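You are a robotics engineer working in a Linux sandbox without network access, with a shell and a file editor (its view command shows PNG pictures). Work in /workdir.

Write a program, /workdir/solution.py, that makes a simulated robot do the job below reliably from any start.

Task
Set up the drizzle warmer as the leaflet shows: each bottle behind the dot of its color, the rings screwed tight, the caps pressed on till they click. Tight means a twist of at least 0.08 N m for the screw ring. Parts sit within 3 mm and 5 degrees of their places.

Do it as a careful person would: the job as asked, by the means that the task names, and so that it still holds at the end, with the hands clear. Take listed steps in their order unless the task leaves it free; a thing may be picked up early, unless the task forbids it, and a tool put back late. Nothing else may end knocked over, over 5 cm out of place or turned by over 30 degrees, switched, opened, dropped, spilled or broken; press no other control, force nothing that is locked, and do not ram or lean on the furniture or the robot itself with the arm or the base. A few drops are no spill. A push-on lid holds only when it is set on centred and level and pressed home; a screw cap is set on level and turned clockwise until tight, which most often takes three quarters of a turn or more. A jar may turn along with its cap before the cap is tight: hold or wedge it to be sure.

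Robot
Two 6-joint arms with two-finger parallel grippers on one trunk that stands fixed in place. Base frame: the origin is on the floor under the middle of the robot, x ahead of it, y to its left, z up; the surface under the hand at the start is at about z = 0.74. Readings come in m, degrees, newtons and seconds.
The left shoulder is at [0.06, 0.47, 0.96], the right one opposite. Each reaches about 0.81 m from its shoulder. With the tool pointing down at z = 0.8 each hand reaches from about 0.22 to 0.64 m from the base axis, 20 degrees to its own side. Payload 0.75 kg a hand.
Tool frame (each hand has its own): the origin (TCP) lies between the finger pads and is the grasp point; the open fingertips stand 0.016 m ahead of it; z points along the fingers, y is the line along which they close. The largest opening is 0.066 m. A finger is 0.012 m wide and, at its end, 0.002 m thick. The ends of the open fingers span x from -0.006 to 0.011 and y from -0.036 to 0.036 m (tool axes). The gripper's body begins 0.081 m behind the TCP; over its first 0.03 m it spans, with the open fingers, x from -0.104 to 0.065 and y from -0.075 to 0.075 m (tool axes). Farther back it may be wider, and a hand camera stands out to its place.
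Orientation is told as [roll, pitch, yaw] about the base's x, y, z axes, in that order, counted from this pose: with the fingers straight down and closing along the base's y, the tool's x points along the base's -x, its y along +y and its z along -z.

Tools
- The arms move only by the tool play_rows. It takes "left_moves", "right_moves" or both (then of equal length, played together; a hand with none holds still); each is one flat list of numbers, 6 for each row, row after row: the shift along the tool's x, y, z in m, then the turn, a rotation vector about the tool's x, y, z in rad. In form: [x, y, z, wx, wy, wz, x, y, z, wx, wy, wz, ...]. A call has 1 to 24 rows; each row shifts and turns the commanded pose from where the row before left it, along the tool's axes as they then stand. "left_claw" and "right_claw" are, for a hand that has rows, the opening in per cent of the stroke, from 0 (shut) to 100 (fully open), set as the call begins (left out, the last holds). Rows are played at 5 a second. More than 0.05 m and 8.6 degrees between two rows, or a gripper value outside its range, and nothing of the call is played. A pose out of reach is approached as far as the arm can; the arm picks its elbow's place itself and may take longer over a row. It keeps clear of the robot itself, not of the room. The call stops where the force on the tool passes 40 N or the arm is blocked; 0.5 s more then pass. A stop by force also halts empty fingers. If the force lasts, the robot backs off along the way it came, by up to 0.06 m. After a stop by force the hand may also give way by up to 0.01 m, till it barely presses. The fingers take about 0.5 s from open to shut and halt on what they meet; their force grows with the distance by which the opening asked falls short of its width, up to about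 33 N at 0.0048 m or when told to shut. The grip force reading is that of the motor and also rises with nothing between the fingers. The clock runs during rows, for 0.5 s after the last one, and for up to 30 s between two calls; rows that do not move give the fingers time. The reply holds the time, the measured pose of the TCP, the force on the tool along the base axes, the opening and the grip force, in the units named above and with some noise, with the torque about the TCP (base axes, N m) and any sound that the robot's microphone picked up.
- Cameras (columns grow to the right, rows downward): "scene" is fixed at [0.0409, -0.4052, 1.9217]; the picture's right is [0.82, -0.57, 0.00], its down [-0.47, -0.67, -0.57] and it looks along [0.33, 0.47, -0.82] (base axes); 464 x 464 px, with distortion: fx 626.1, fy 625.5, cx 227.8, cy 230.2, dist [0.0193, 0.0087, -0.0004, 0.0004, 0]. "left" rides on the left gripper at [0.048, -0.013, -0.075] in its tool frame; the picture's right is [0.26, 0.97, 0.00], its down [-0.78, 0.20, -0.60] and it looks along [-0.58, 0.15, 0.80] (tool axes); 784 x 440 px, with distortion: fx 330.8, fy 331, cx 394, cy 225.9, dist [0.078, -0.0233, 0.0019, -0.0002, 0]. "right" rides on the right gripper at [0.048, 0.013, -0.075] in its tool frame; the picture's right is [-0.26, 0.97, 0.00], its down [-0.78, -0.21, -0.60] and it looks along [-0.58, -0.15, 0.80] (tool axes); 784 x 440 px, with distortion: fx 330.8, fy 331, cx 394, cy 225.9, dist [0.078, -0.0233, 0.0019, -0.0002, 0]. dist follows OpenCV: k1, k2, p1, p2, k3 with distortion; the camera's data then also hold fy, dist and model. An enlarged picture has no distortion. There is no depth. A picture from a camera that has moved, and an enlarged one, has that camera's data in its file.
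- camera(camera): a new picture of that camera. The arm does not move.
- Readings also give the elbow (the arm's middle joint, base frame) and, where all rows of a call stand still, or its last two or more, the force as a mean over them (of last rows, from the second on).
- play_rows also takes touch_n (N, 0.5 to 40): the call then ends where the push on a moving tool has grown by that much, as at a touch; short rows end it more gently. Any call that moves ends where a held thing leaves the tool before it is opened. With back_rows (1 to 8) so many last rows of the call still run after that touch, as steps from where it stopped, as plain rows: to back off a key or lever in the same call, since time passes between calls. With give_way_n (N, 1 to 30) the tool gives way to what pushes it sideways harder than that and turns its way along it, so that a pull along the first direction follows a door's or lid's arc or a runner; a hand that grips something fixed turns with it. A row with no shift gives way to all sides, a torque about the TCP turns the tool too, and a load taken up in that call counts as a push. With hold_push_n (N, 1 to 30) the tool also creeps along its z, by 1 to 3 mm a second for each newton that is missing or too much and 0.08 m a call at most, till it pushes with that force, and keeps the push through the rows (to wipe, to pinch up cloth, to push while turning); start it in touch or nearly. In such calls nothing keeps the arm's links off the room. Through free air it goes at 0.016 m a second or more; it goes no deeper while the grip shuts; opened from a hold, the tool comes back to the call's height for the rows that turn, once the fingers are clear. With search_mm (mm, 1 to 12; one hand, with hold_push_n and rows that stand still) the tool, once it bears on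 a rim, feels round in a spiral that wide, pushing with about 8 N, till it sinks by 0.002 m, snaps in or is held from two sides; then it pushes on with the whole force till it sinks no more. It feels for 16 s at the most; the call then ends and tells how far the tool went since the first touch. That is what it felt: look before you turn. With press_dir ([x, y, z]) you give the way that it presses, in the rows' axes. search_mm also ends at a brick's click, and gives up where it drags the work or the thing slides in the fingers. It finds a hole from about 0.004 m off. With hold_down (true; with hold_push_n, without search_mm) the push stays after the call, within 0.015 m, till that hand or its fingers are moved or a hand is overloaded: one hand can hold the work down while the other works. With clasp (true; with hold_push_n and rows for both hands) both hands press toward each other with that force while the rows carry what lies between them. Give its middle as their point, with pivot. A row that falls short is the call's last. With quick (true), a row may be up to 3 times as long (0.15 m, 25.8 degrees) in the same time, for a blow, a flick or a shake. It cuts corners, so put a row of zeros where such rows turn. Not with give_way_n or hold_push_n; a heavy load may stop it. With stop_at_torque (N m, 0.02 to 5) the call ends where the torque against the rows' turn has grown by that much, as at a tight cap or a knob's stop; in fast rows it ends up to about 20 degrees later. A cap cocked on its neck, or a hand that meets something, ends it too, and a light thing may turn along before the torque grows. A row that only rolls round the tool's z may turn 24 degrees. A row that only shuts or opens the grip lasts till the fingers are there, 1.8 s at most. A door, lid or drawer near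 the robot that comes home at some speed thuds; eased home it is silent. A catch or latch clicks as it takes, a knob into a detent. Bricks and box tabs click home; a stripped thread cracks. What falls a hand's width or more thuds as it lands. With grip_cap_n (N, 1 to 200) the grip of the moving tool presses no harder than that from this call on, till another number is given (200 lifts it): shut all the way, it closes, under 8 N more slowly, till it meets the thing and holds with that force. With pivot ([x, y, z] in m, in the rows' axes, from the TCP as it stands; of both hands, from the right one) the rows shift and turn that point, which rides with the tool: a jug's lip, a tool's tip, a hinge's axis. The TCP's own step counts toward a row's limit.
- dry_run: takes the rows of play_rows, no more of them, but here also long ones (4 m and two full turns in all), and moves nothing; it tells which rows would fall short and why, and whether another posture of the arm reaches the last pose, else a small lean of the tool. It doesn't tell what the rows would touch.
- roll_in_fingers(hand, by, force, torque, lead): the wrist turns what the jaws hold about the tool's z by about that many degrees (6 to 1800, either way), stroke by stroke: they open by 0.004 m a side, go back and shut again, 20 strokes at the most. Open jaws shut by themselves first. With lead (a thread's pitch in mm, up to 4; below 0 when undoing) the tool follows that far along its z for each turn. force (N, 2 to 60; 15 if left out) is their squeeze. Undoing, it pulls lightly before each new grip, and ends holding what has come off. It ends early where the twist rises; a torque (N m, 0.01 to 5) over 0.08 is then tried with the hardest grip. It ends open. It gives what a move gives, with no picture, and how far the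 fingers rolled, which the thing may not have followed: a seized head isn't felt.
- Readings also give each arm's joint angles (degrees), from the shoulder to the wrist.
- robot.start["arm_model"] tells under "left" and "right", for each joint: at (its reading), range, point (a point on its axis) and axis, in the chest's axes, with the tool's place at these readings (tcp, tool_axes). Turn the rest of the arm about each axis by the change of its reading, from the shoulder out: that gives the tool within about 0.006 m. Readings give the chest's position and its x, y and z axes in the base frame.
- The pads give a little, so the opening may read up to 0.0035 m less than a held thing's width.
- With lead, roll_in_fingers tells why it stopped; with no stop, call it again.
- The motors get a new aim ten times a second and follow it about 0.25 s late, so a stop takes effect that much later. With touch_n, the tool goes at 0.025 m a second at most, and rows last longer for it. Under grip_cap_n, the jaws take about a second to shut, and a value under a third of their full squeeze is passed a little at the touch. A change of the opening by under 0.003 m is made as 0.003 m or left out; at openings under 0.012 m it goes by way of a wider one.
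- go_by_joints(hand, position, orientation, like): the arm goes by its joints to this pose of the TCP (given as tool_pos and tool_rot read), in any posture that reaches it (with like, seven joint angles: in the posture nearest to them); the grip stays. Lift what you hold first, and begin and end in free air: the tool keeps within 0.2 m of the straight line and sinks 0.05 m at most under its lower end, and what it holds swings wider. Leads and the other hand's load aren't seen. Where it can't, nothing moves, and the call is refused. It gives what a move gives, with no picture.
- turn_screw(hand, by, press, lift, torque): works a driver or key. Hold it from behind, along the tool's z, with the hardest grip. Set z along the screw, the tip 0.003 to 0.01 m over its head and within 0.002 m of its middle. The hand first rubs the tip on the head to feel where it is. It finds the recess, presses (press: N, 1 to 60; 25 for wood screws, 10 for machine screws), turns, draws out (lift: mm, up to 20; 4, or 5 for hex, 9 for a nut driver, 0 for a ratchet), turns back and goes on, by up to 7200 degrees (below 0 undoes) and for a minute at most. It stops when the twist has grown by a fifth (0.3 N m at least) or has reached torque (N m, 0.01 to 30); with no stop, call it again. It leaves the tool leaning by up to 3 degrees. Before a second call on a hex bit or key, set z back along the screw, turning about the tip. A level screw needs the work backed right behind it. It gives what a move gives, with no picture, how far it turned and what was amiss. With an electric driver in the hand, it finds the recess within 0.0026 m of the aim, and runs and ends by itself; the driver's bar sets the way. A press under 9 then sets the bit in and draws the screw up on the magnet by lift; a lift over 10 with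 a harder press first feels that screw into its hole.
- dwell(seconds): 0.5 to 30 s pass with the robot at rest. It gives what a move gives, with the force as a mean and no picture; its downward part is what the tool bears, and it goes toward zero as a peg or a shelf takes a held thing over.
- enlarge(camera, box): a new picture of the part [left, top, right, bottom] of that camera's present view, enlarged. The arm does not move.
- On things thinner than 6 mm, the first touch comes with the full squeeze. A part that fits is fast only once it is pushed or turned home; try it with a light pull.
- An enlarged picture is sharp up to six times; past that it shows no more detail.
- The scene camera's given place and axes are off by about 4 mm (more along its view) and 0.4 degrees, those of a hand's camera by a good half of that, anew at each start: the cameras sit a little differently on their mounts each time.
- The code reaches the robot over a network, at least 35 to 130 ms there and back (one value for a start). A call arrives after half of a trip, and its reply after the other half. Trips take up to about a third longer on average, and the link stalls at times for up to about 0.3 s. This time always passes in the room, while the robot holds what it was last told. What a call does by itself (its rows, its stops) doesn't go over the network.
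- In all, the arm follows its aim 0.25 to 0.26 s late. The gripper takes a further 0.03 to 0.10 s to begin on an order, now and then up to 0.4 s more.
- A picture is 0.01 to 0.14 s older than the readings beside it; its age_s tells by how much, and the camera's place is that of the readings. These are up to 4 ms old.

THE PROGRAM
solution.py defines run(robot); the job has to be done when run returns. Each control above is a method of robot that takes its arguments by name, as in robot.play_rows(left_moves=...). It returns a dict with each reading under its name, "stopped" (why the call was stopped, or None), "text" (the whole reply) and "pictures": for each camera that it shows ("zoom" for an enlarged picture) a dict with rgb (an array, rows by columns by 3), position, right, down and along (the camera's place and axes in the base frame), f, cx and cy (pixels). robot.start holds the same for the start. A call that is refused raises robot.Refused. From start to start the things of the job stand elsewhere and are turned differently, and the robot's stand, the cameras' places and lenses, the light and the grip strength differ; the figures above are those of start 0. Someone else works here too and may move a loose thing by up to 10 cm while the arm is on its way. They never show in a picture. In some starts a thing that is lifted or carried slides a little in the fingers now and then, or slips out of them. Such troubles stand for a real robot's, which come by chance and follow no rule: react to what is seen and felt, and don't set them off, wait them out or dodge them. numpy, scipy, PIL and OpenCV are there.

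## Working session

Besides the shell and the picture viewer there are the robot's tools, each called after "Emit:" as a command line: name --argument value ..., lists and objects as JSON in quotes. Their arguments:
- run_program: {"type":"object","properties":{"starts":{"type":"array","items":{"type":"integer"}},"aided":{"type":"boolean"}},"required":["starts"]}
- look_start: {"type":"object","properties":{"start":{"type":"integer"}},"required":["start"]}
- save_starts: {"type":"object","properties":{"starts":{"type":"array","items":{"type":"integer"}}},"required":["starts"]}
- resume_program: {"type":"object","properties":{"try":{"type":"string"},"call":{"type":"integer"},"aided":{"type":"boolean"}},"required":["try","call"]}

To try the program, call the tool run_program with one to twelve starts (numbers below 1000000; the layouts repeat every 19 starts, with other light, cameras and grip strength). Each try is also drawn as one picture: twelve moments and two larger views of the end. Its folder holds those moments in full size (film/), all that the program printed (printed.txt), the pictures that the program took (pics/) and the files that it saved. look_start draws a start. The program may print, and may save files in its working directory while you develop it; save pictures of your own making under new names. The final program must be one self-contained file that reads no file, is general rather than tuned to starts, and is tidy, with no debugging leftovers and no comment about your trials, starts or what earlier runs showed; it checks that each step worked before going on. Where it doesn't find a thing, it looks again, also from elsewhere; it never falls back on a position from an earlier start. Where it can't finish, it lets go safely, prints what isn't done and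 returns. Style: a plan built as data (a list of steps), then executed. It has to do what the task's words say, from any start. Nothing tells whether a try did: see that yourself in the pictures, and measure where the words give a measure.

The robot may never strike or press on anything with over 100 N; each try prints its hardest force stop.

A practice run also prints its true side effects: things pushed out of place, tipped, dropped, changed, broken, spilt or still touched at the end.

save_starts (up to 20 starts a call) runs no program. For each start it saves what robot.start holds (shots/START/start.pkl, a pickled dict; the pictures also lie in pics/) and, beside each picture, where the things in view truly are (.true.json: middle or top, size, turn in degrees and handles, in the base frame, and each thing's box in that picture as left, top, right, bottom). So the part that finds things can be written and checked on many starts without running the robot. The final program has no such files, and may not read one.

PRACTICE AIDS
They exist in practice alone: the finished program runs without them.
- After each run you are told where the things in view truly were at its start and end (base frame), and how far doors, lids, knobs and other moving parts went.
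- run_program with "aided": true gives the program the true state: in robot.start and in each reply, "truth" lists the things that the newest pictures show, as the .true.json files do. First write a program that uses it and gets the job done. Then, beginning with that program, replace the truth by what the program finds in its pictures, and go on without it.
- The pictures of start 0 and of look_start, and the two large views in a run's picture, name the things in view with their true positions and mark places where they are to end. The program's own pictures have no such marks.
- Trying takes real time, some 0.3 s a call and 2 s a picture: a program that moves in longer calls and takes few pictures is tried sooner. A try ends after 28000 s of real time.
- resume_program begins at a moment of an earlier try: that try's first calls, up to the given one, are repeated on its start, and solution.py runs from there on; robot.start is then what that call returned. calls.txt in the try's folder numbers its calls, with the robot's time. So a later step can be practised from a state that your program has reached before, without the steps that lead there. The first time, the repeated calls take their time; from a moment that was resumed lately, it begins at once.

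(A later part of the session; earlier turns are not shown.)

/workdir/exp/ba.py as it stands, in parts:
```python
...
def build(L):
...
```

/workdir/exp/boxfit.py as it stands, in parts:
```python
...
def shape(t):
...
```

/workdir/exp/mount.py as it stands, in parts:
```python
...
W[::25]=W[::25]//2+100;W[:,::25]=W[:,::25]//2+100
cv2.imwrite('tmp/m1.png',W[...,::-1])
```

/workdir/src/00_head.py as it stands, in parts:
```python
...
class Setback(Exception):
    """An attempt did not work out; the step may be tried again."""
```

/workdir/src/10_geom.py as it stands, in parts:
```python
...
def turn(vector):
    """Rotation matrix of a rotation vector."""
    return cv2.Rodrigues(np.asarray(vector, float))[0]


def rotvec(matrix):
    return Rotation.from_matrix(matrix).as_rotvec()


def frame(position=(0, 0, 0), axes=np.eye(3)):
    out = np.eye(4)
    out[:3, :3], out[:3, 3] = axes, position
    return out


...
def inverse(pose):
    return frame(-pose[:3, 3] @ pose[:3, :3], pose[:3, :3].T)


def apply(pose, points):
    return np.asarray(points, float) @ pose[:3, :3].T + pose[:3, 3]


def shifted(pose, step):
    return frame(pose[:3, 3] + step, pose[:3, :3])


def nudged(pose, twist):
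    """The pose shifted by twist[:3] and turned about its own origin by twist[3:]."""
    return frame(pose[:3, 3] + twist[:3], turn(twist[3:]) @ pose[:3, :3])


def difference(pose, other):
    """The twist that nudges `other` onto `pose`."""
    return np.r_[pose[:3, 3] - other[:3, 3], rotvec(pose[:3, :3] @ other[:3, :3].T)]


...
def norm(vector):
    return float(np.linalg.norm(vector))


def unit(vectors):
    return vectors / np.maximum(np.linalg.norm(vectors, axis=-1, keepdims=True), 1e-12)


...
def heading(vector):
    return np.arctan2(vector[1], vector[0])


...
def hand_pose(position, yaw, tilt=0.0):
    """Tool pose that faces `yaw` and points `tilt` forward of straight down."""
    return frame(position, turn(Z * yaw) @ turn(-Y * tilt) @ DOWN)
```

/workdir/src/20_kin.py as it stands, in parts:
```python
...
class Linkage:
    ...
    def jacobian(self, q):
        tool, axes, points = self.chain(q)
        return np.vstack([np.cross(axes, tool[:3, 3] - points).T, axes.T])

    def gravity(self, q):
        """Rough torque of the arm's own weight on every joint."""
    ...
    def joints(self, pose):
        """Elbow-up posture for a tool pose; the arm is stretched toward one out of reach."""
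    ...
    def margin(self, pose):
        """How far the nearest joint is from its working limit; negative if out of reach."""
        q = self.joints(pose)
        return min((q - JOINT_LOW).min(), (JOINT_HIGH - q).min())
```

```bash
cd /workdir; cat > src/25_view.py <<'E'
# ---------------------------------------------------------------------------------------------
# Pictures
# ---------------------------------------------------------------------------------------------

class View:
    """A picture with its lens and the calibrated pose of its camera."""

    def __init__(self, picture, arm=None):
        self.rgb = np.ascontiguousarray(picture["rgb"], np.uint8)
        self.size = np.array(self.rgb.shape[1::-1])
        self.focal = np.array([picture["f"], picture.get("fy", picture["f"])])
        self.centre = np.array([picture["cx"], picture["cy"]])
        self.bend = np.array(picture.get("dist", np.zeros(5)), float)
        self.arm, self.cache = arm, {}
        if arm:
            self.joints, self.opening = arm.q.copy(), arm.opening
            self.pose, self.tool = arm.camera_pose(arm.q, arm.errors), arm.here
        else:
            self.pose = frame(picture["position"],
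                              np.array([picture[k] for k in ("right", "down", "along")]).T)

    @property
    def eye(self):
        return self.pose[:3, 3]

    def pixels(self, local):
        """Pixels of points given in the camera's frame."""
        spot = local[..., :2] / np.maximum(local[..., 2:], 0.005)
        x, y = spot[..., 0], spot[..., 1]
        k1, k2, p1, p2, _ = self.bend
        square = np.minimum(x * x + y * y, 2.2)
        skew = np.stack([2 * p1 * x * y + p2 * (square + 2 * x * x),
                         p1 * (square + 2 * y * y) + 2 * p2 * x * y], -1)
        return (spot * (1 + k1 * square + k2 * square ** 2)[..., None] + skew) * self.focal + self.centre

    def project(self, points):
        return self.pixels((np.asarray(points) - self.eye) @ self.pose[:3, :3])

    def normalised(self, pixels):
        lens = np.array([[self.focal[0], 0, self.centre[0]], [0, self.focal[1], self.centre[1]], [0, 0, 1]])
        spots = np.asarray(pixels, float).reshape(-1, 1, 2)
        return cv2.undistortPointsIter(spots, lens, self.bend, None, None, (3, 20, 1e-8))[:, 0]

    def rays(self, pixels):
        spots = self.normalised(pixels)
        return unit(np.c_[spots, np.ones(len(spots))]) @ self.pose[:3, :3].T

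    def at_height(self, pixels, height):
        rays = self.rays(pixels)
        return self.eye + rays * ((height - self.eye[2]) / np.minimum(rays[:, 2:], -0.02))

    def scale(self, point):
        """Pixels per metre at a point."""
        return self.focal[0] / max((point - self.eye) @ self.pose[:3, 2], 0.02)

    def fingers(self, margin):
        return cv2.dilate((cv2.blur(self.rgb.max(2),(5,5))<70).astype(np.uint8),np.ones((2*margin+1,)*2))>0


E
cat > src/30_arm.py <<'E'
# ---------------------------------------------------------------------------------------------
# One arm: calibrated pose, motion with friction compensation, gripper and camera
# ---------------------------------------------------------------------------------------------

STROKE = 0.066
ROW_SHIFT, ROW_TURN, MAX_ROWS = 0.048, 8.3 * DEG, 24
CAMERA_PLACE = np.array([0.048, -0.013, -0.075])
# Six joint offsets, four sags per unit of torque, the camera mount's shift and turn.
ERROR_SPREAD = np.r_[[3 * DEG] * 6, np.array([0.02, 0.05, 0.1, 0.1]) * DEG, [3 * MM] * 3, [0.3 * DEG] * 3]
# A joint rests short of its aim by: a bias, a share of its load, and friction without and with load.
LAG_GUESS = np.array([[0, 0, 0.15, 0], [0, -0.05, 0.3, 0.08], [0, 0, 0.25, 0.06],
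                      [0, 0, 0.2, 0], [0, 0, 0.15, 0], [0, 0, 0.15, 0]]) * DEG
LAG_SPREAD = np.array([0.3, 0.08, 0.12, 0.04]) * DEG
LAG_NOISE = 0.12 * DEG


class Arm(Linkage):
    def __init__(self, robot, side):
        start, model = robot.start, robot.start["arm_model"][side]
        super().__init__(np.array(start["chest position"]).round(3) + model["point"][1])
        self.robot, self.side = robot, side
        mirror = 1 if side == "left" else -1
        self.signs = np.array([-mirror, 1, 1, -mirror, 1, -mirror])
        self.errors = np.zeros(len(ERROR_SPREAD))
        self.read(start)
        self.aim = self.pose(self.q)
        self.aim_joints = self.q.copy()
        picture = start["pictures"][side]
        axes = np.array([picture[k] for k in ("right", "down", "along")]).T
        self.mount = frame(CAMERA_PLACE * [1, mirror, 1], turn(rotvec(self.aim[:3, :3].T @ axes)))
        self.picture_size = np.array(picture["rgb"].shape[1::-1])
        self.lens = View(picture, self)
        self.lag_normal = np.tile(np.diag(LAG_SPREAD ** -2.0), (6, 1, 1))
        self.lag_moment = LAG_GUESS * LAG_SPREAD ** -2.0
        self.lag_fit = LAG_GUESS.copy()

    # -- state

    def read(self, reply):
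        """Takes in a reply; the rounded joint and tool readings are merged into one posture."""
        self.reply = reply
        q = np.delete(reply[f"{self.side}_joint angles"], 2) * self.signs * DEG
        axes = Rotation.from_euler("xyz", reply[f"{self.side}_tool_rot"], degrees=True).as_matrix()
        miss = difference(frame(reply[f"{self.side}_tool_pos"], axes @ DOWN), self.pose(q))
        weights = np.array([1 / (0.1 * MM)] * 3 + [1 / (0.1 * DEG)] * 3)
        slope = self.jacobian(q) * weights[:, None]
        self.q = q + np.linalg.solve(slope.T @ slope + np.eye(6) / (0.1 * DEG) ** 2, slope.T @ (miss * weights))
        self.opening = reply[f"{self.side}_width"]

    def joint_errors(self, q, errors):
        return errors[:6] + np.r_[0, errors[6:10], 0] * self.gravity(q)

    def camera_pose(self, q, errors):
        return self.pose(q + self.joint_errors(q, errors)) @ nudged(self.mount, errors[10:])

    def fingertip_misses(self, errors):
        return np.zeros(1)

    @property
    def here(self):
        """The tool's true pose."""
        return self.pose(self.q + self.joint_errors(self.q, self.errors))

    def readings_for(self, pose):
        q = self.joints(pose)
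        return q - self.joint_errors(q, self.errors)

    # -- friction

    def lag_terms(self, q, ways):
        load = self.gravity(q)
        return np.c_[np.ones(6), load, ways, ways * abs(load)]

    def lag(self, q, ways):
        return (self.lag_terms(q, ways) * self.lag_fit).sum(1)

    def learn_lag(self, ways):
        terms, lag = self.lag_terms(self.q, ways), self.aim_joints - self.q
        for j in np.nonzero((ways != 0) & (abs(lag - self.lag(self.q, ways)) < DEG))[0]:
            self.lag_normal[j] += np.outer(terms[j], terms[j]) / LAG_NOISE ** 2
            self.lag_moment[j] += terms[j] * lag[j] / LAG_NOISE ** 2
            self.lag_fit[j] = np.linalg.solve(self.lag_normal[j], self.lag_moment[j])

    # -- motion

    def play(self, aims, **options):
        """Sends the motors through these joint aims, one row each."""
        rows, last = [], self.aim
        for q in aims:
            pose = self.pose(q)
            twist = difference(pose, last)
            parts = int(max(norm(twist[:3]) / ROW_SHIFT, norm(twist[3:]) / ROW_TURN)) + 1
            for _ in range(parts):
                rows.append(np.r_[twist[:3] @ last[:3, :3], twist[3:] @ last[:3, :3]] / parts)
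                last = nudged(last, twist / parts)
        self.aim, self.aim_joints = last, np.array(aims[-1])
        for part in np.array_split(np.array(rows).round(7), -(-len(rows) // MAX_ROWS)):
            self.read(self.robot.play_rows(**{f"{self.side}_moves": part.ravel().tolist()}, **options))
            if self.reply["stopped"]:
                raise Setback(f"the {self.side} arm was stopped: {self.reply['stopped']}")

    def follow(self, path, trim=0.0):
        """Follows a list of joint readings, each joint led by what its friction holds back."""
        aims, ways, anchor = [], np.zeros(6), self.q.copy()
        travel = np.ptp(np.vstack([self.q, path]), axis=0)
        for q in path:
            moved = (abs(q - anchor) > 0.03 * DEG) & (travel > 0.1 * DEG)
            ways = np.where(moved, np.sign(q - anchor), ways)
            anchor = np.where(moved, q, anchor)
            aims.append(q + self.lag(q, ways) + trim)
        self.play(aims)
        return ways

    def line(self, start, end, pace):
        """Joint readings along a straight move that starts and ends gently."""
        twist = difference(end, start)
        rows = int(max(norm(twist[:3]) / pace, norm(twist[3:]) / (5.5 * DEG)) * 1.3) + 3
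        return [self.readings_for(nudged(start, twist * s)) for s in eased(rows)]

    def move(self, pose, pace=0.03):
        before = self.q
        ways = self.follow(self.line(self.here, pose, pace))
        self.learn_lag(np.where(abs(self.q - before) > 2.5 * DEG, ways, 0))

    def grip(self, opening, force=200, rows=1):
        self.play([self.aim_joints] * rows, grip_cap_n=force,
                  **{f"{self.side}_claw": float(np.clip(100 * opening / STROKE, 0, 100))})

    # -- camera

    def look(self, point=None, zoom=1.0):
        """A picture; with a point, an enlarged one around it."""
        if point is None:
            return View(self.robot.camera(camera=self.side)["pictures"][self.side], self)
        half = self.picture_size / zoom / 2
        local = apply(inverse(self.camera_pose(self.q, self.errors)), point)
        middle = np.clip(self.lens.pixels(local), half, self.picture_size - half)
        box = np.r_[middle - half, middle + half].round().astype(int).tolist()
        return View(self.robot.enlarge(camera=self.side, box=box)["pictures"]["zoom"], self)


def eased(rows):
    """Shares of the way at the end of each row, slow over the first two and the last three rows."""
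    index = np.arange(rows)
    speed = np.minimum(np.minimum((index + 1) / 2, ((rows - index) / 3) ** 1.5), 1)
    return np.cumsum(speed) / speed.sum()


E
cat > build.sh <<'E'
#!/bin/bash
# build.sh [extra files appended]
cd /workdir; cat src/[0-9]*.py "$@" > solution.py; python -m py_compile solution.py
E
chmod +x build.sh
python - <<'E'
import pickle
e=pickle.load(open('/workdir/tmp/cal0.pkl','rb'))[0]
open('/workdir/exp/cal0.py','w').write('import pickle\nnp.set_printoptions(precision=2,suppress=True,linewidth=200)\nCAL0='+repr({k:v.round(6).tolist() for k,v in e.items()})+'''
def setup(robot):
    A=[Arm(robot,s) for s in ('left','right')]
    for a in A: a.errors=np.array(CAL0[a.side])
    return A
def radial(a,p,tilt=0,spin=0):
    return hand_pose(p,heading(np.array(p)-a.shoulder)+spin*DEG,tilt*DEG)
def dump(v):
    return {k:x for k,x in v.__dict__.items() if k not in('arm','cache')}|{'side':v.arm.side if v.arm else None}
''')
E
cat > exp/x_geo.py <<'E'
def run(robot):
    L,R=setup(robot);log={}
    def aimcam(a,target,dist,elev,yaw,off=12):
        # camera looks at target from dist/elevation, target placed ahead of the fingertips
        T=hand_pose([0,0,0],yaw*DEG,(90-elev-36+off)*DEG);c=apply(T,a.mount[:3,3])
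        d=turn(Z*yaw*DEG)@np.array([np.cos(elev*DEG),0,-np.sin(elev*DEG)])
        return shifted(T,np.array(target)-d*dist-c)
    def shot(name,a,target,dist,elev,yaw,zoom):
        T=aimcam(a,target,dist,elev,yaw)
        if a.margin(T)<-3*DEG: print('skip',name,a.joints(T)/DEG);return
        up=max(.95,T[2,3]);a.move(shifted(a.here,Z*max(0,up-a.here[2,3])));a.move(shifted(T,Z*(up-T[2,3])));a.move(T)
        print(name,T[:3,3],difference(a.here,T)[:3]/MM)
        log[name]=dump(a.look(np.array(target),zoom))
    R.move(radial(R,[.3,-.3,1.05]))
    L.move(radial(L,[.4,.4,1.0]))
    for o in (66,50,33,20,8,0):
        L.grip(o*MM,rows=4);log[f'finger{o}']=dump(L.look());print(L.opening,L.reply['left_grasp_force'])
    L.grip(.066,rows=4)
    shot('warm1',L,[.533,.28,.79],.33,80,0,1.5)
    shot('warm2',L,[.533,.17,.79],.17,70,-20,2)
    shot('warm3',L,[.533,.38,.79],.17,70,-10,2)
    shot('liner1',L,[.406,.39,.78],.15,70,-10,2.5)
    shot('liner2',L,[.406,.2,.78],.15,50,-40,2.5)
    shot('cover1',L,[.308,.37,.75],.15,75,-10,2.5)
    shot('cover2',L,[.308,.21,.75],.15,45,-50,2.5)
    shot('bottle1',L,[.397,.503,.83],.16,35,10,2.5)
    shot('bottle2',L,[.397,.503,.84],.15,65,10,4)
    shot('bottle3',L,[.336,.449,.84],.15,65,0,4)
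    shot('thermo1',L,[.43,.65,.75],.22,70,30,3)
    shot('block',L,[.52,.49,.77],.2,75,10,3)
    shot('noz1',L,[.311,.139,.755],.14,60,-60,4)
    shot('ring1',L,[.393,.077,.747],.14,65,-50,4)
    shot('ring2',L,[.393,.077,.747],.14,30,-50,4)
    L.move(shifted(L.here,Z*.2));L.move(radial(L,[.4,.3,1.0]))
    shot('noz2',R,[.366,-.089,.755],.14,25,70,4)
    shot('noz3',R,[.366,-.089,.755],.14,60,70,4)
    shot('cap1',R,[.414,-.004,.749],.14,25,70,6)
    shot('cap2',R,[.5,-.09,.749],.14,55,50,3)
    R.move(shifted(R.here,Z*.15))
    log['therm_scene']=dump(View(robot.enlarge(camera='scene',box=[90,115,167,192])['pictures']['zoom']))
    for k,spin in enumerate((0,90)):
        T=hand_pose([.38,.18,.93],(-60+spin)*DEG,0);L.move(T)
        shot(f'grip{k}',R,[.38,.18,1.0],.36,0,120-20,1.5) if k==0 else log.__setitem__('grip1',dump(R.look(np.array([.38,.18,1.0]),1.5)))
        log[f'gripT{k}']=L.here
    print(L.lag_fit/DEG,R.lag_fit/DEG)
    pickle.dump(log,open('log.pkl','wb'))
E
./build.sh exp/cal0.py exp/x_geo.py
```

```text
(no output)
```

Emit:
run_program --starts '[0]' --aided true

```text
start 0: the program ran to its end; ended at 161 s after 98 calls; force stops 0; side effects: none; picture: runs/008_start0/film.png
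truly, at the start (base frame, m): drizzle warmer middle [0.533, 0.28, 0.765], turned -90.0 degrees; warmer liner middle [0.406, 0.298, 0.763], turned 91.0 degrees; warmer cover middle [0.308, 0.291, 0.746], turned -91.0 degrees; pink candy bottle middle [0.397, 0.503, 0.795], turned -53.0 degrees; piping nozzle middle [0.581, -0.103, 0.756], turned -163.0 degrees; white candy bottle middle [0.336, 0.449, 0.795], turned 175.0 degrees; piping nozzle middle [0.366, -0.089, 0.756], turned -1.0 degrees; chocolate bottle middle [0.438, 0.562, 0.795], turned -93.0 degrees; piping nozzle middle [0.634, 0.34, 0.756], turned 118.0 degrees; blue candy bottle middle [0.306, 0.578, 0.795], turned -100.0 degrees; piping nozzle middle [0.311, 0.139, 0.756], turned 145.0 degrees; candy thermometer middle [0.43, 0.65, 0.749], turned 52.0 degrees; screw ring middle [0.393, 0.077, 0.747], turned -114.0 degrees; tip cap middle [0.414, -0.004, 0.749], turned -55.0 degrees; screw ring middle [0.389, 0.142, 0.747], turned -68.0 degrees; tip cap middle [0.295, -0.022, 0.749], turned -92.0 degrees
truly, at the end (base frame, m): drizzle warmer middle [0.533, 0.28, 0.765], turned -90.0 degrees; warmer liner middle [0.406, 0.298, 0.763], turned 91.0 degrees; warmer cover middle [0.308, 0.291, 0.746], turned -91.0 degrees; pink candy bottle middle [0.397, 0.503, 0.795], turned -53.0 degrees; white candy bottle middle [0.336, 0.449, 0.795], turned 175.0 degrees; piping nozzle middle [0.366, -0.089, 0.756], turned -1.0 degrees; chocolate bottle middle [0.438, 0.562, 0.795], turned -93.0 degrees; piping nozzle middle [0.634, 0.34, 0.756], turned 118.0 degrees; blue candy bottle middle [0.306, 0.578, 0.795], turned -100.0 degrees; piping nozzle middle [0.311, 0.139, 0.756], turned 145.0 degrees;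 candy thermometer middle [0.43, 0.65, 0.749], turned 52.0 degrees; screw ring middle [0.393, 0.077, 0.747], turned -114.0 degrees; tip cap middle [0.414, -0.004, 0.749], turned -55.0 degrees; screw ring middle [0.389, 0.142, 0.747], turned -68.0 degrees; tip cap middle [0.295, -0.022, 0.749], turned -92.0 degrees; screw ring middle [0.602, 0.088, 0.747], turned -69.0 degrees
0.0659 0.1
0.0499 0.0
0.0331 0.1
0.0199 0.1
0.0082 0.1
0.0 25.7
warm1 [0.5  0.29 1.03] [ 2.3  -1.01 -4.23]
warm2 [0.52 0.19 0.87] [ 0.73 -0.82 -6.22]
warm3 [0.52 0.4  0.87] [ 0.15 -1.97 -4.7 ]
liner1 [0.4  0.4  0.84] [-1.01 -1.17  1.37]
liner2 [0.39 0.23 0.84] [1.12 1.   0.57]
cover1 [0.31 0.38 0.81] [ 1.77 -0.81  1.37]
cover2 [0.3  0.24 0.8 ] [ 1.9   1.81 -0.02]
bottle1 [0.34 0.51 0.88] [-0.09 -0.98 -1.  ]
bottle2 [0.38 0.51 0.9 ] [-0.51 -1.63 -0.29]
bottle3 [0.32 0.46 0.9 ] [-0.34 -2.01 -0.34]
thermo1 [0.4  0.64 0.88] [ 1.39 -3.91 -1.63]
block [0.5  0.5  0.88] [-0.37 -2.02  0.  ]
noz1 [0.32 0.16 0.81] [ 1.07  3.7  -1.31]
ring1 [0.4  0.09 0.8 ] [1.51 1.88 0.58]
skip ring2 [ -47.53   28.19  118.32 -149.74    2.88  151.77]
noz2 [ 0.36 -0.13  0.79] [-1.32  2.67  1.77]
noz3 [ 0.37 -0.11  0.81] [1.39 1.51 0.69]
cap1 [ 0.41 -0.05  0.78] [ 0.56  1.3  -1.33]
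cap2 [ 0.5  -0.11  0.8 ] [ 0.44  1.93 -0.04]
grip0 [ 0.44 -0.09  1.01] [ 0.29 -1.06  0.98]
[[-0.05  0.    0.11  0.  ]
 [ 0.5  -0.1   0.16  0.07]
 [ 0.04 -0.02  0.31  0.06]
 [ 0.02 -0.02 -0.29  0.  ]
 [-0.13  0.27  0.26 -0.03]
 [ 0.    0.    0.05 -0.  ]] [[ 0.01  0.    0.13  0.  ]
 [ 0.61 -0.09  0.34  0.04]
 [ 0.37 -0.09  0.28  0.04]
 [-0.46  0.05  0.14  0.01]
 [-0.09  0.04  0.2  -0.01]
 [ 0.28  0.    0.17  0.  ]]
```

```bash
cd /workdir; cat > exp/sheet.py <<'E'
import sys,pickle,cv2,numpy as np
L=pickle.load(open(sys.argv[1],'rb'));cols=int(sys.argv[2]);ims=[]
for k in sys.argv[3:]:
    im=np.zeros((440,784,3),np.uint8);r=L[k]['rgb'][:440,:784];im[:r.shape[0],:r.shape[1]]=r;cv2.putText(im,k,(5,20),0,.7,(255,255,0),2);ims.append(im)
while len(ims)%cols: ims.append(ims[0]*0)
cv2.imwrite('tmp/m1.png',np.vstack([np.hstack(ims[i:i+cols]) for i in range(0,len(ims),cols)])[...,::-1])
E
python exp/sheet.py runs/008_start0/log.pkl 2 warm2 liner1 cover2 bottle1 bottle2 thermo1 noz1 noz2 ring1 cap1
```

```text
(no output)
```

View /workdir/tmp/m1.png

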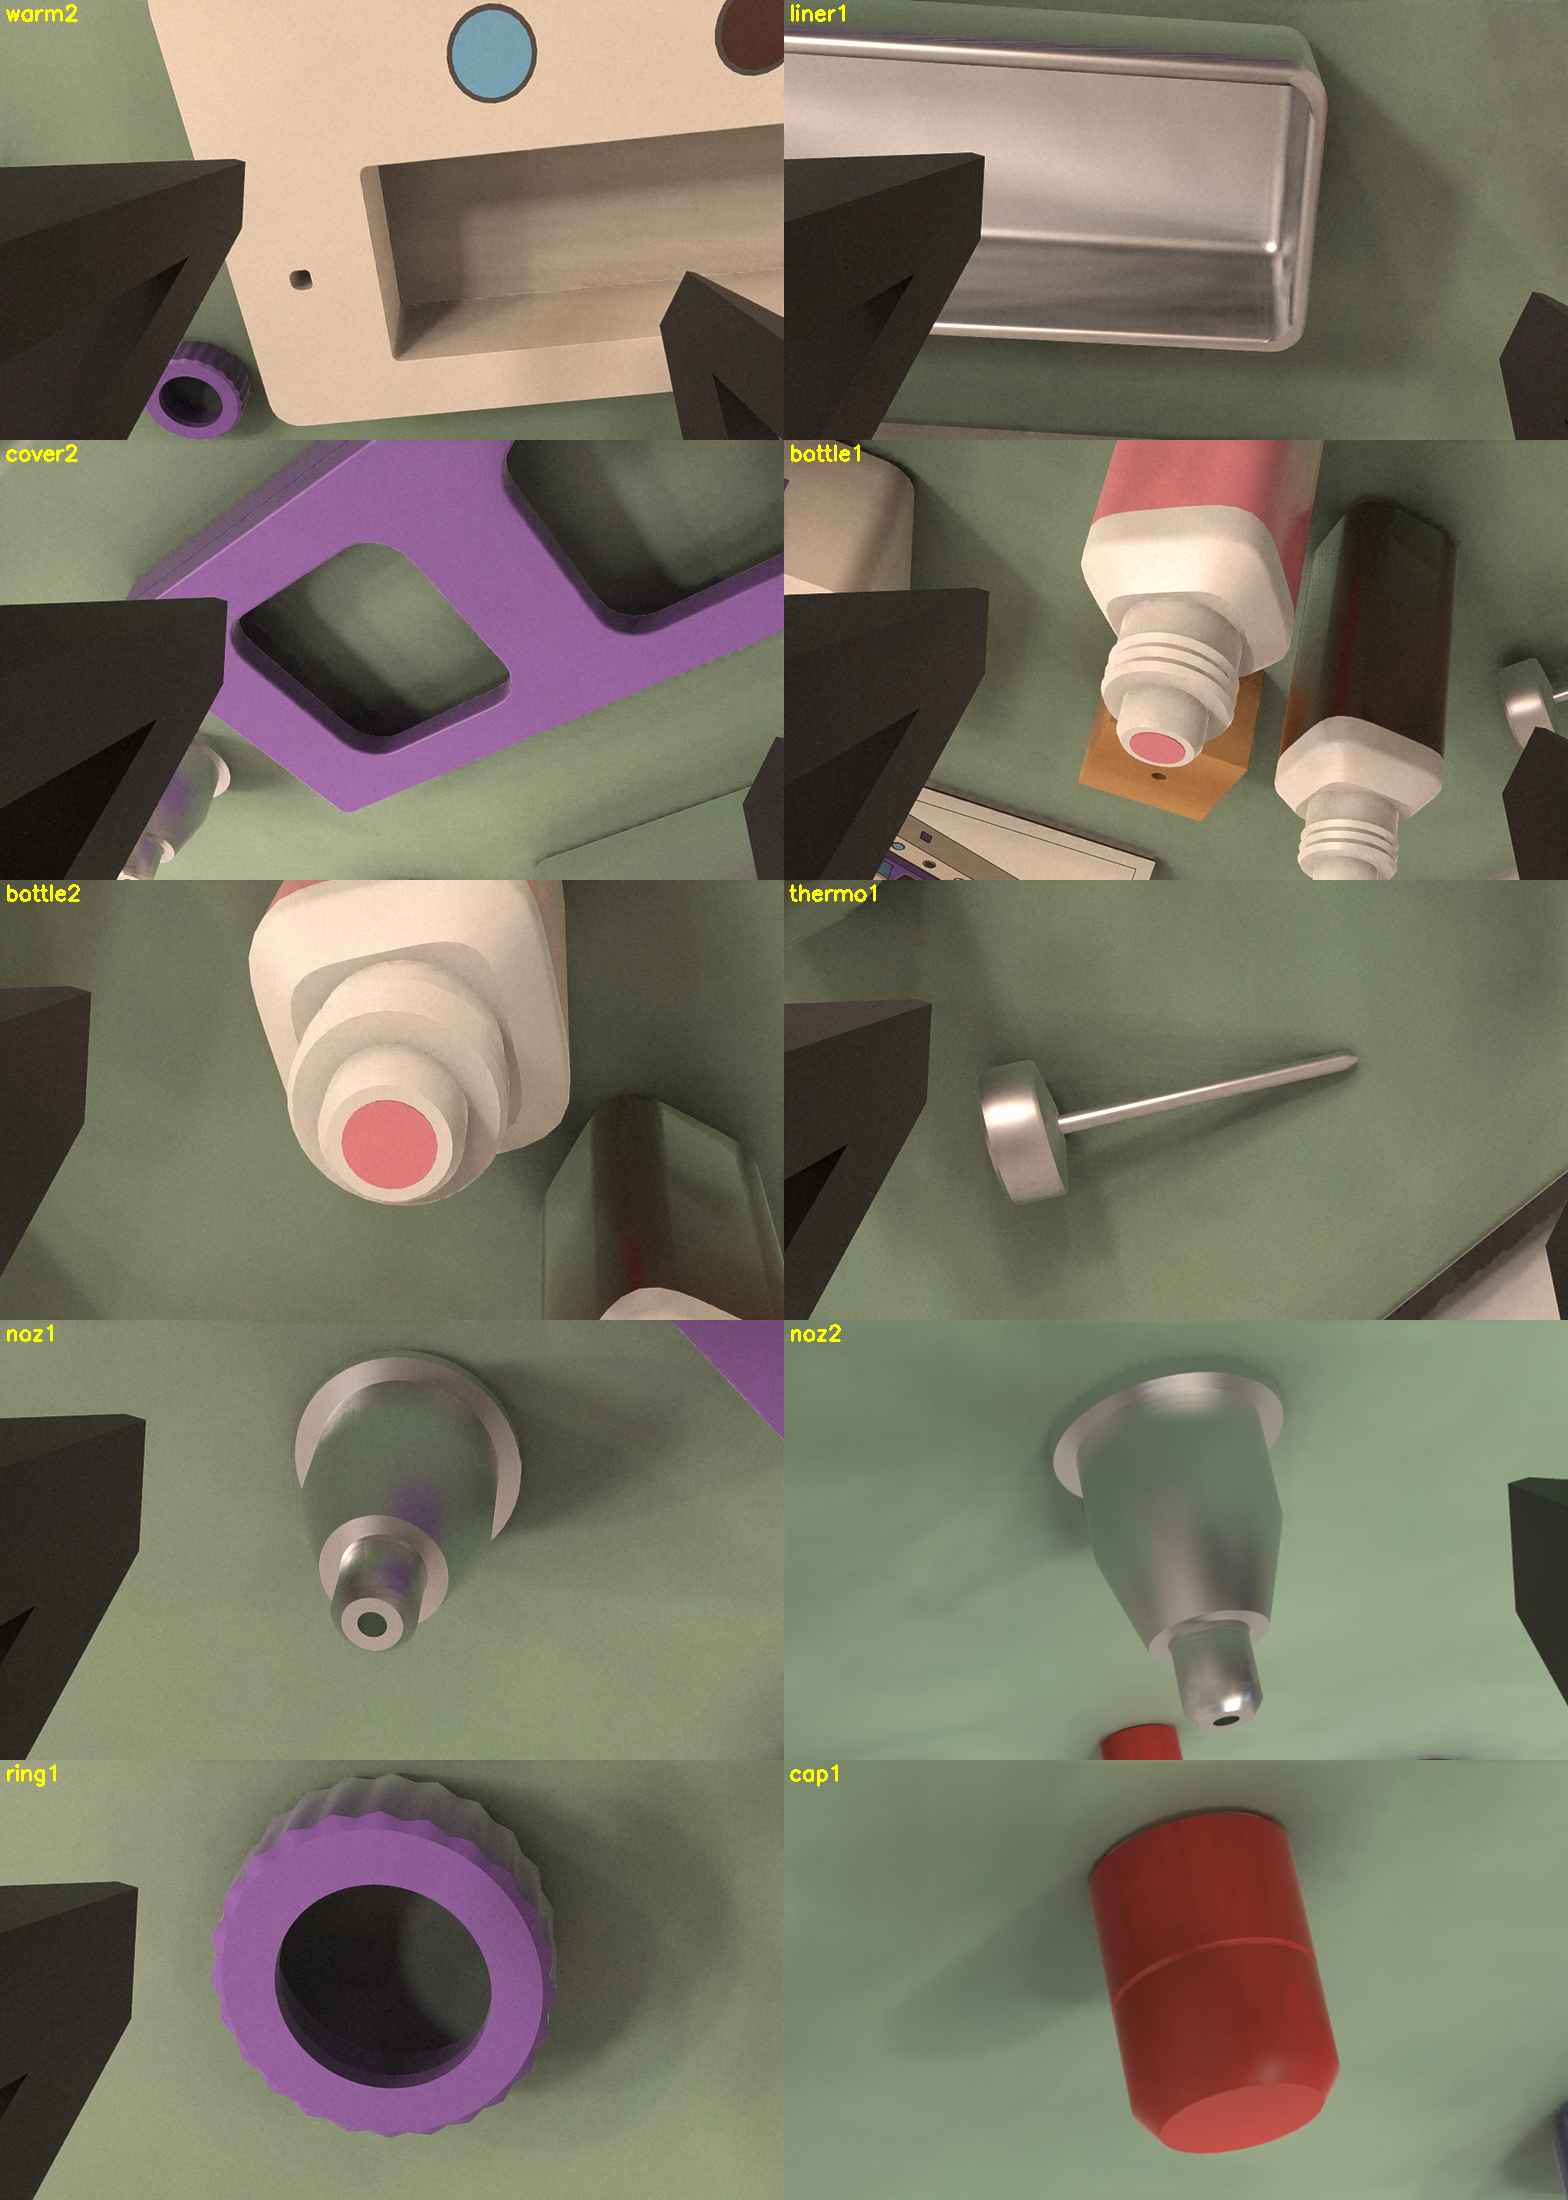

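```bash
cd /workdir; python exp/sheet.py runs/008_start0/log.pkl 2 grip0 grip1 finger33 finger0 cap2 bottle3
```

```text
(no output)
```

View /workdir/tmp/m1.png

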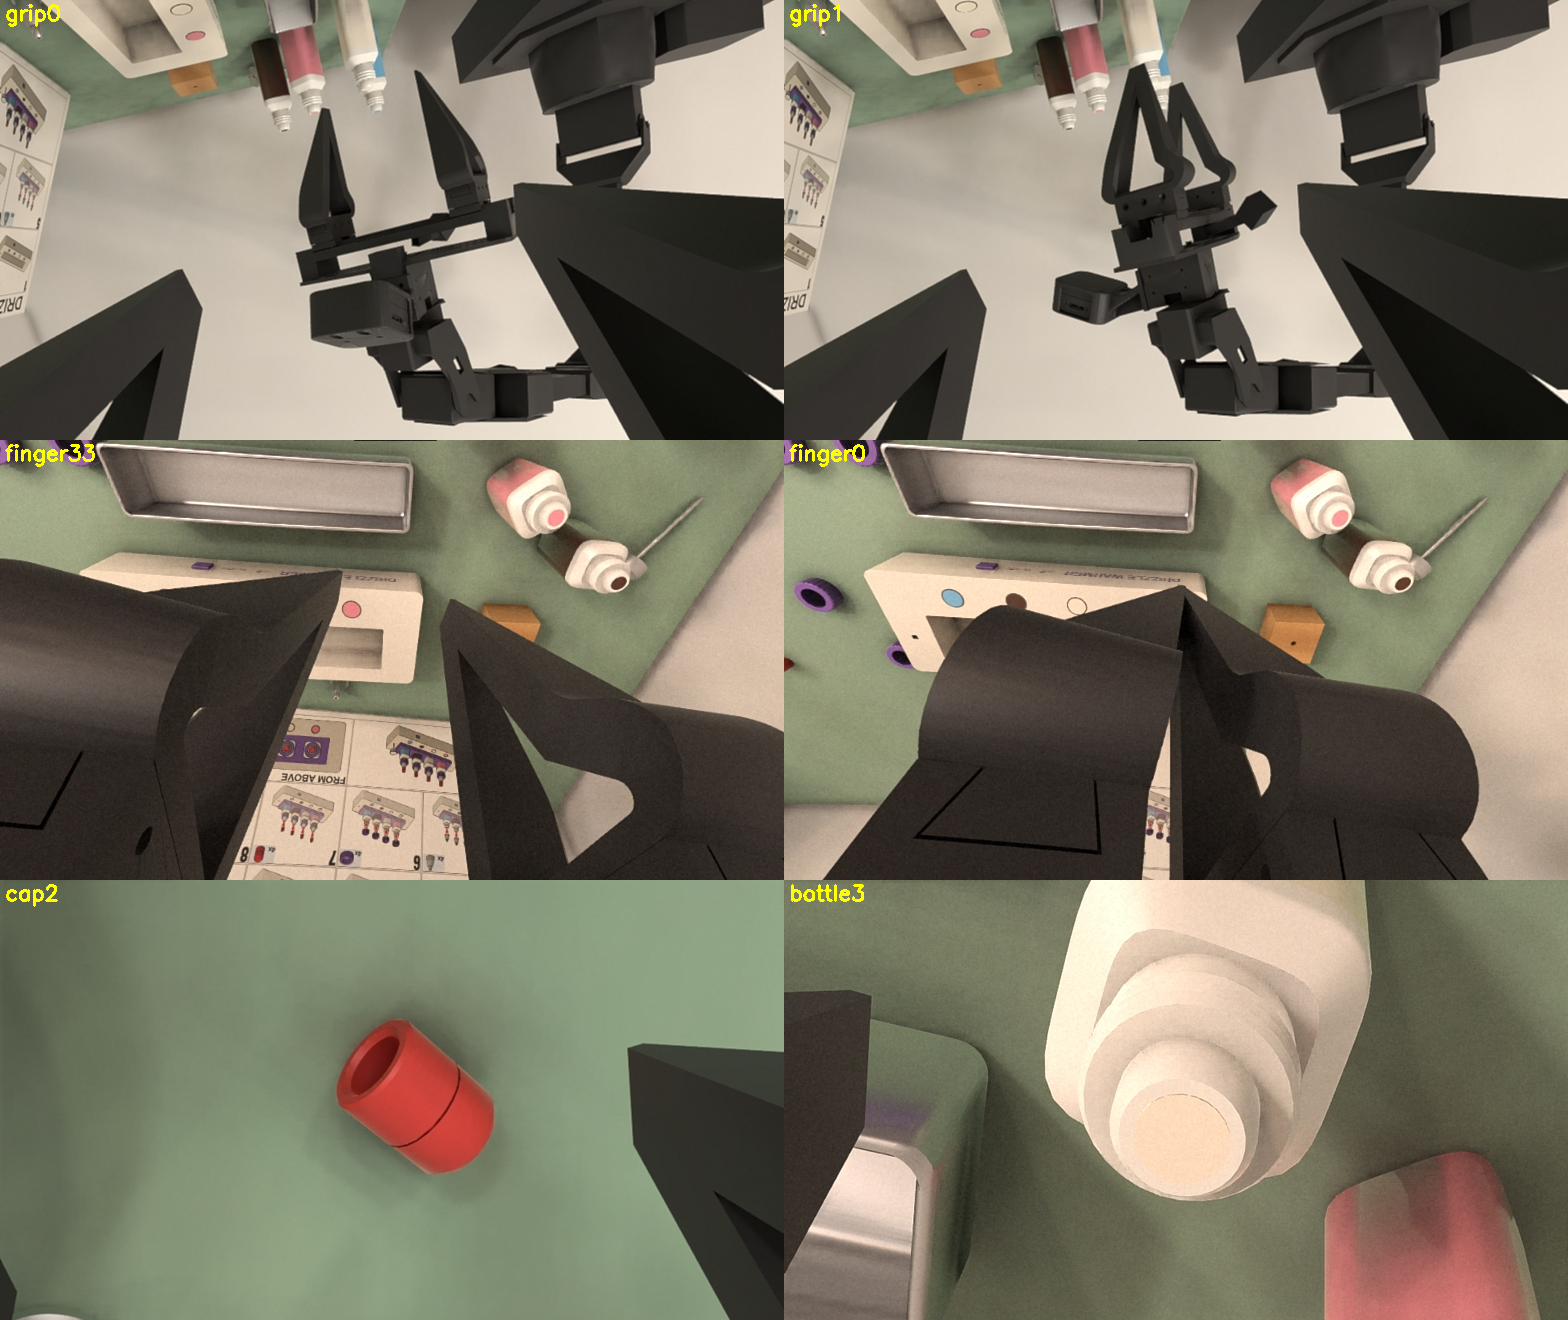

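```bash
cd /workdir; cat > exp/dev.py <<'E'
import sys,pickle,glob
exec(''.join(open(f).read() for f in sorted(glob.glob('/workdir/src/[0-9]*.py'))))
np.set_printoptions(precision=2,suppress=True,linewidth=200,floatmode='fixed',sign=' ')
def load(d):
    v=View.__new__(View);v.__dict__.update(d);v.arm=None;v.cache={};return v
def rect(v,o,u,w,ur,wr,s,grid=10):
    a=np.arange(ur[0],ur[1],1/s);b=np.arange(wr[1],wr[0],-1/s)
    P=np.array(o)+a[None,:,None]*MM*np.array(u)+b[:,None,None]*MM*np.array(w)
    uv=v.project(P).astype(np.float32);im=cv2.remap(v.rgb,uv[...,0],uv[...,1],cv2.INTER_CUBIC)
    g=im.copy()
    for x in range(int(np.ceil(ur[0]/grid))*grid,ur[1],grid):
        i=int(round((x-ur[0])*s));g[:,i]=(0,255,255)
    for y in range(int(np.ceil(wr[0]/grid))*grid+grid,wr[1],grid):
        i=int(round((wr[1]-y)*s));g[i]=(0,255,255)
    im=cv2.addWeighted(im,.7,g,.3,0)
    for x in range(int(np.ceil(ur[0]/grid))*grid,ur[1],grid*(2 if grid*s<35 else 1)): cv2.putText(im,str(x),(int((x-ur[0])*s)+1,12),0,.36,(255,255,0),1)
    for y in range(int(np.ceil(wr[0]/grid))*grid,wr[1],grid): cv2.putText(im,str(y),(1,int((wr[1]-y)*s)-2),0,.36,(255,255,0),1)
    return im
def sheet(ims,width=1500,name='tmp/m1.png'):
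    x=y=h=0;pos=[]
    for im in ims:
        if x+im.shape[1]>width and x: x=0;y+=h;h=0
        pos.append((x,y));x+=im.shape[1]+4;h=max(h,im.shape[0]+4)
    W=np.zeros((y+h,max(p[0]+i.shape[1] for p,i in zip(pos,ims)),3),np.uint8)
    for (x,y),im in zip(pos,ims): W[y:y+im.shape[0],x:x+im.shape[1]]=im
    cv2.imwrite('/workdir/'+name,W[...,::-1])
E
cat > exp/m1.py <<'E'
exec(open('/workdir/exp/dev.py').read())
L=pickle.load(open('runs/008_start0/log.pkl','rb'));V={k:load(d) for k,d in L.items() if isinstance(d,dict)}
ims=[]
ims.append(rect(V['warm1'],[.533,.28,.79],-Y,X,(-160,160),(-65,65),4.6))
T=L['gripT1'];s=np.sign((V['grip1'].eye-T[:3,3])@T[:3,1])
ims.append(rect(V['grip1'],apply(T,[0,s*.034,0]),T[:3,0],-T[:3,2],(-50,60),(-25,110),4))
ims.append(rect(V['grip1'],apply(T,[0,0,0]),T[:3,0],-T[:3,2],(-120,90),(-25,200),2.4))
T=L['gripT0']
ims.append(rect(V['grip0'],apply(T,[0,0,0]),T[:3,1],-T[:3,2],(-85,85),(-25,160),2.9))
def side(k,p,ur,wr,s):
    d=unit((np.array(p)-V[k].eye)*[1,1,0]);return rect(V[k],p,np.cross(d,Z),Z,ur,wr,s,5)
ims+= [side('bottle1',[.397,.503,.74],(-28,28),(65,120),9),side('noz2',[.366,-.089,.74],(-17,17),(-8,40),11),side('cap1',[.414,-.004,.74],(-12,12),(-6,26),14)]
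sheet(ims)
E
python exp/m1.py
```

```text
(no output)
```

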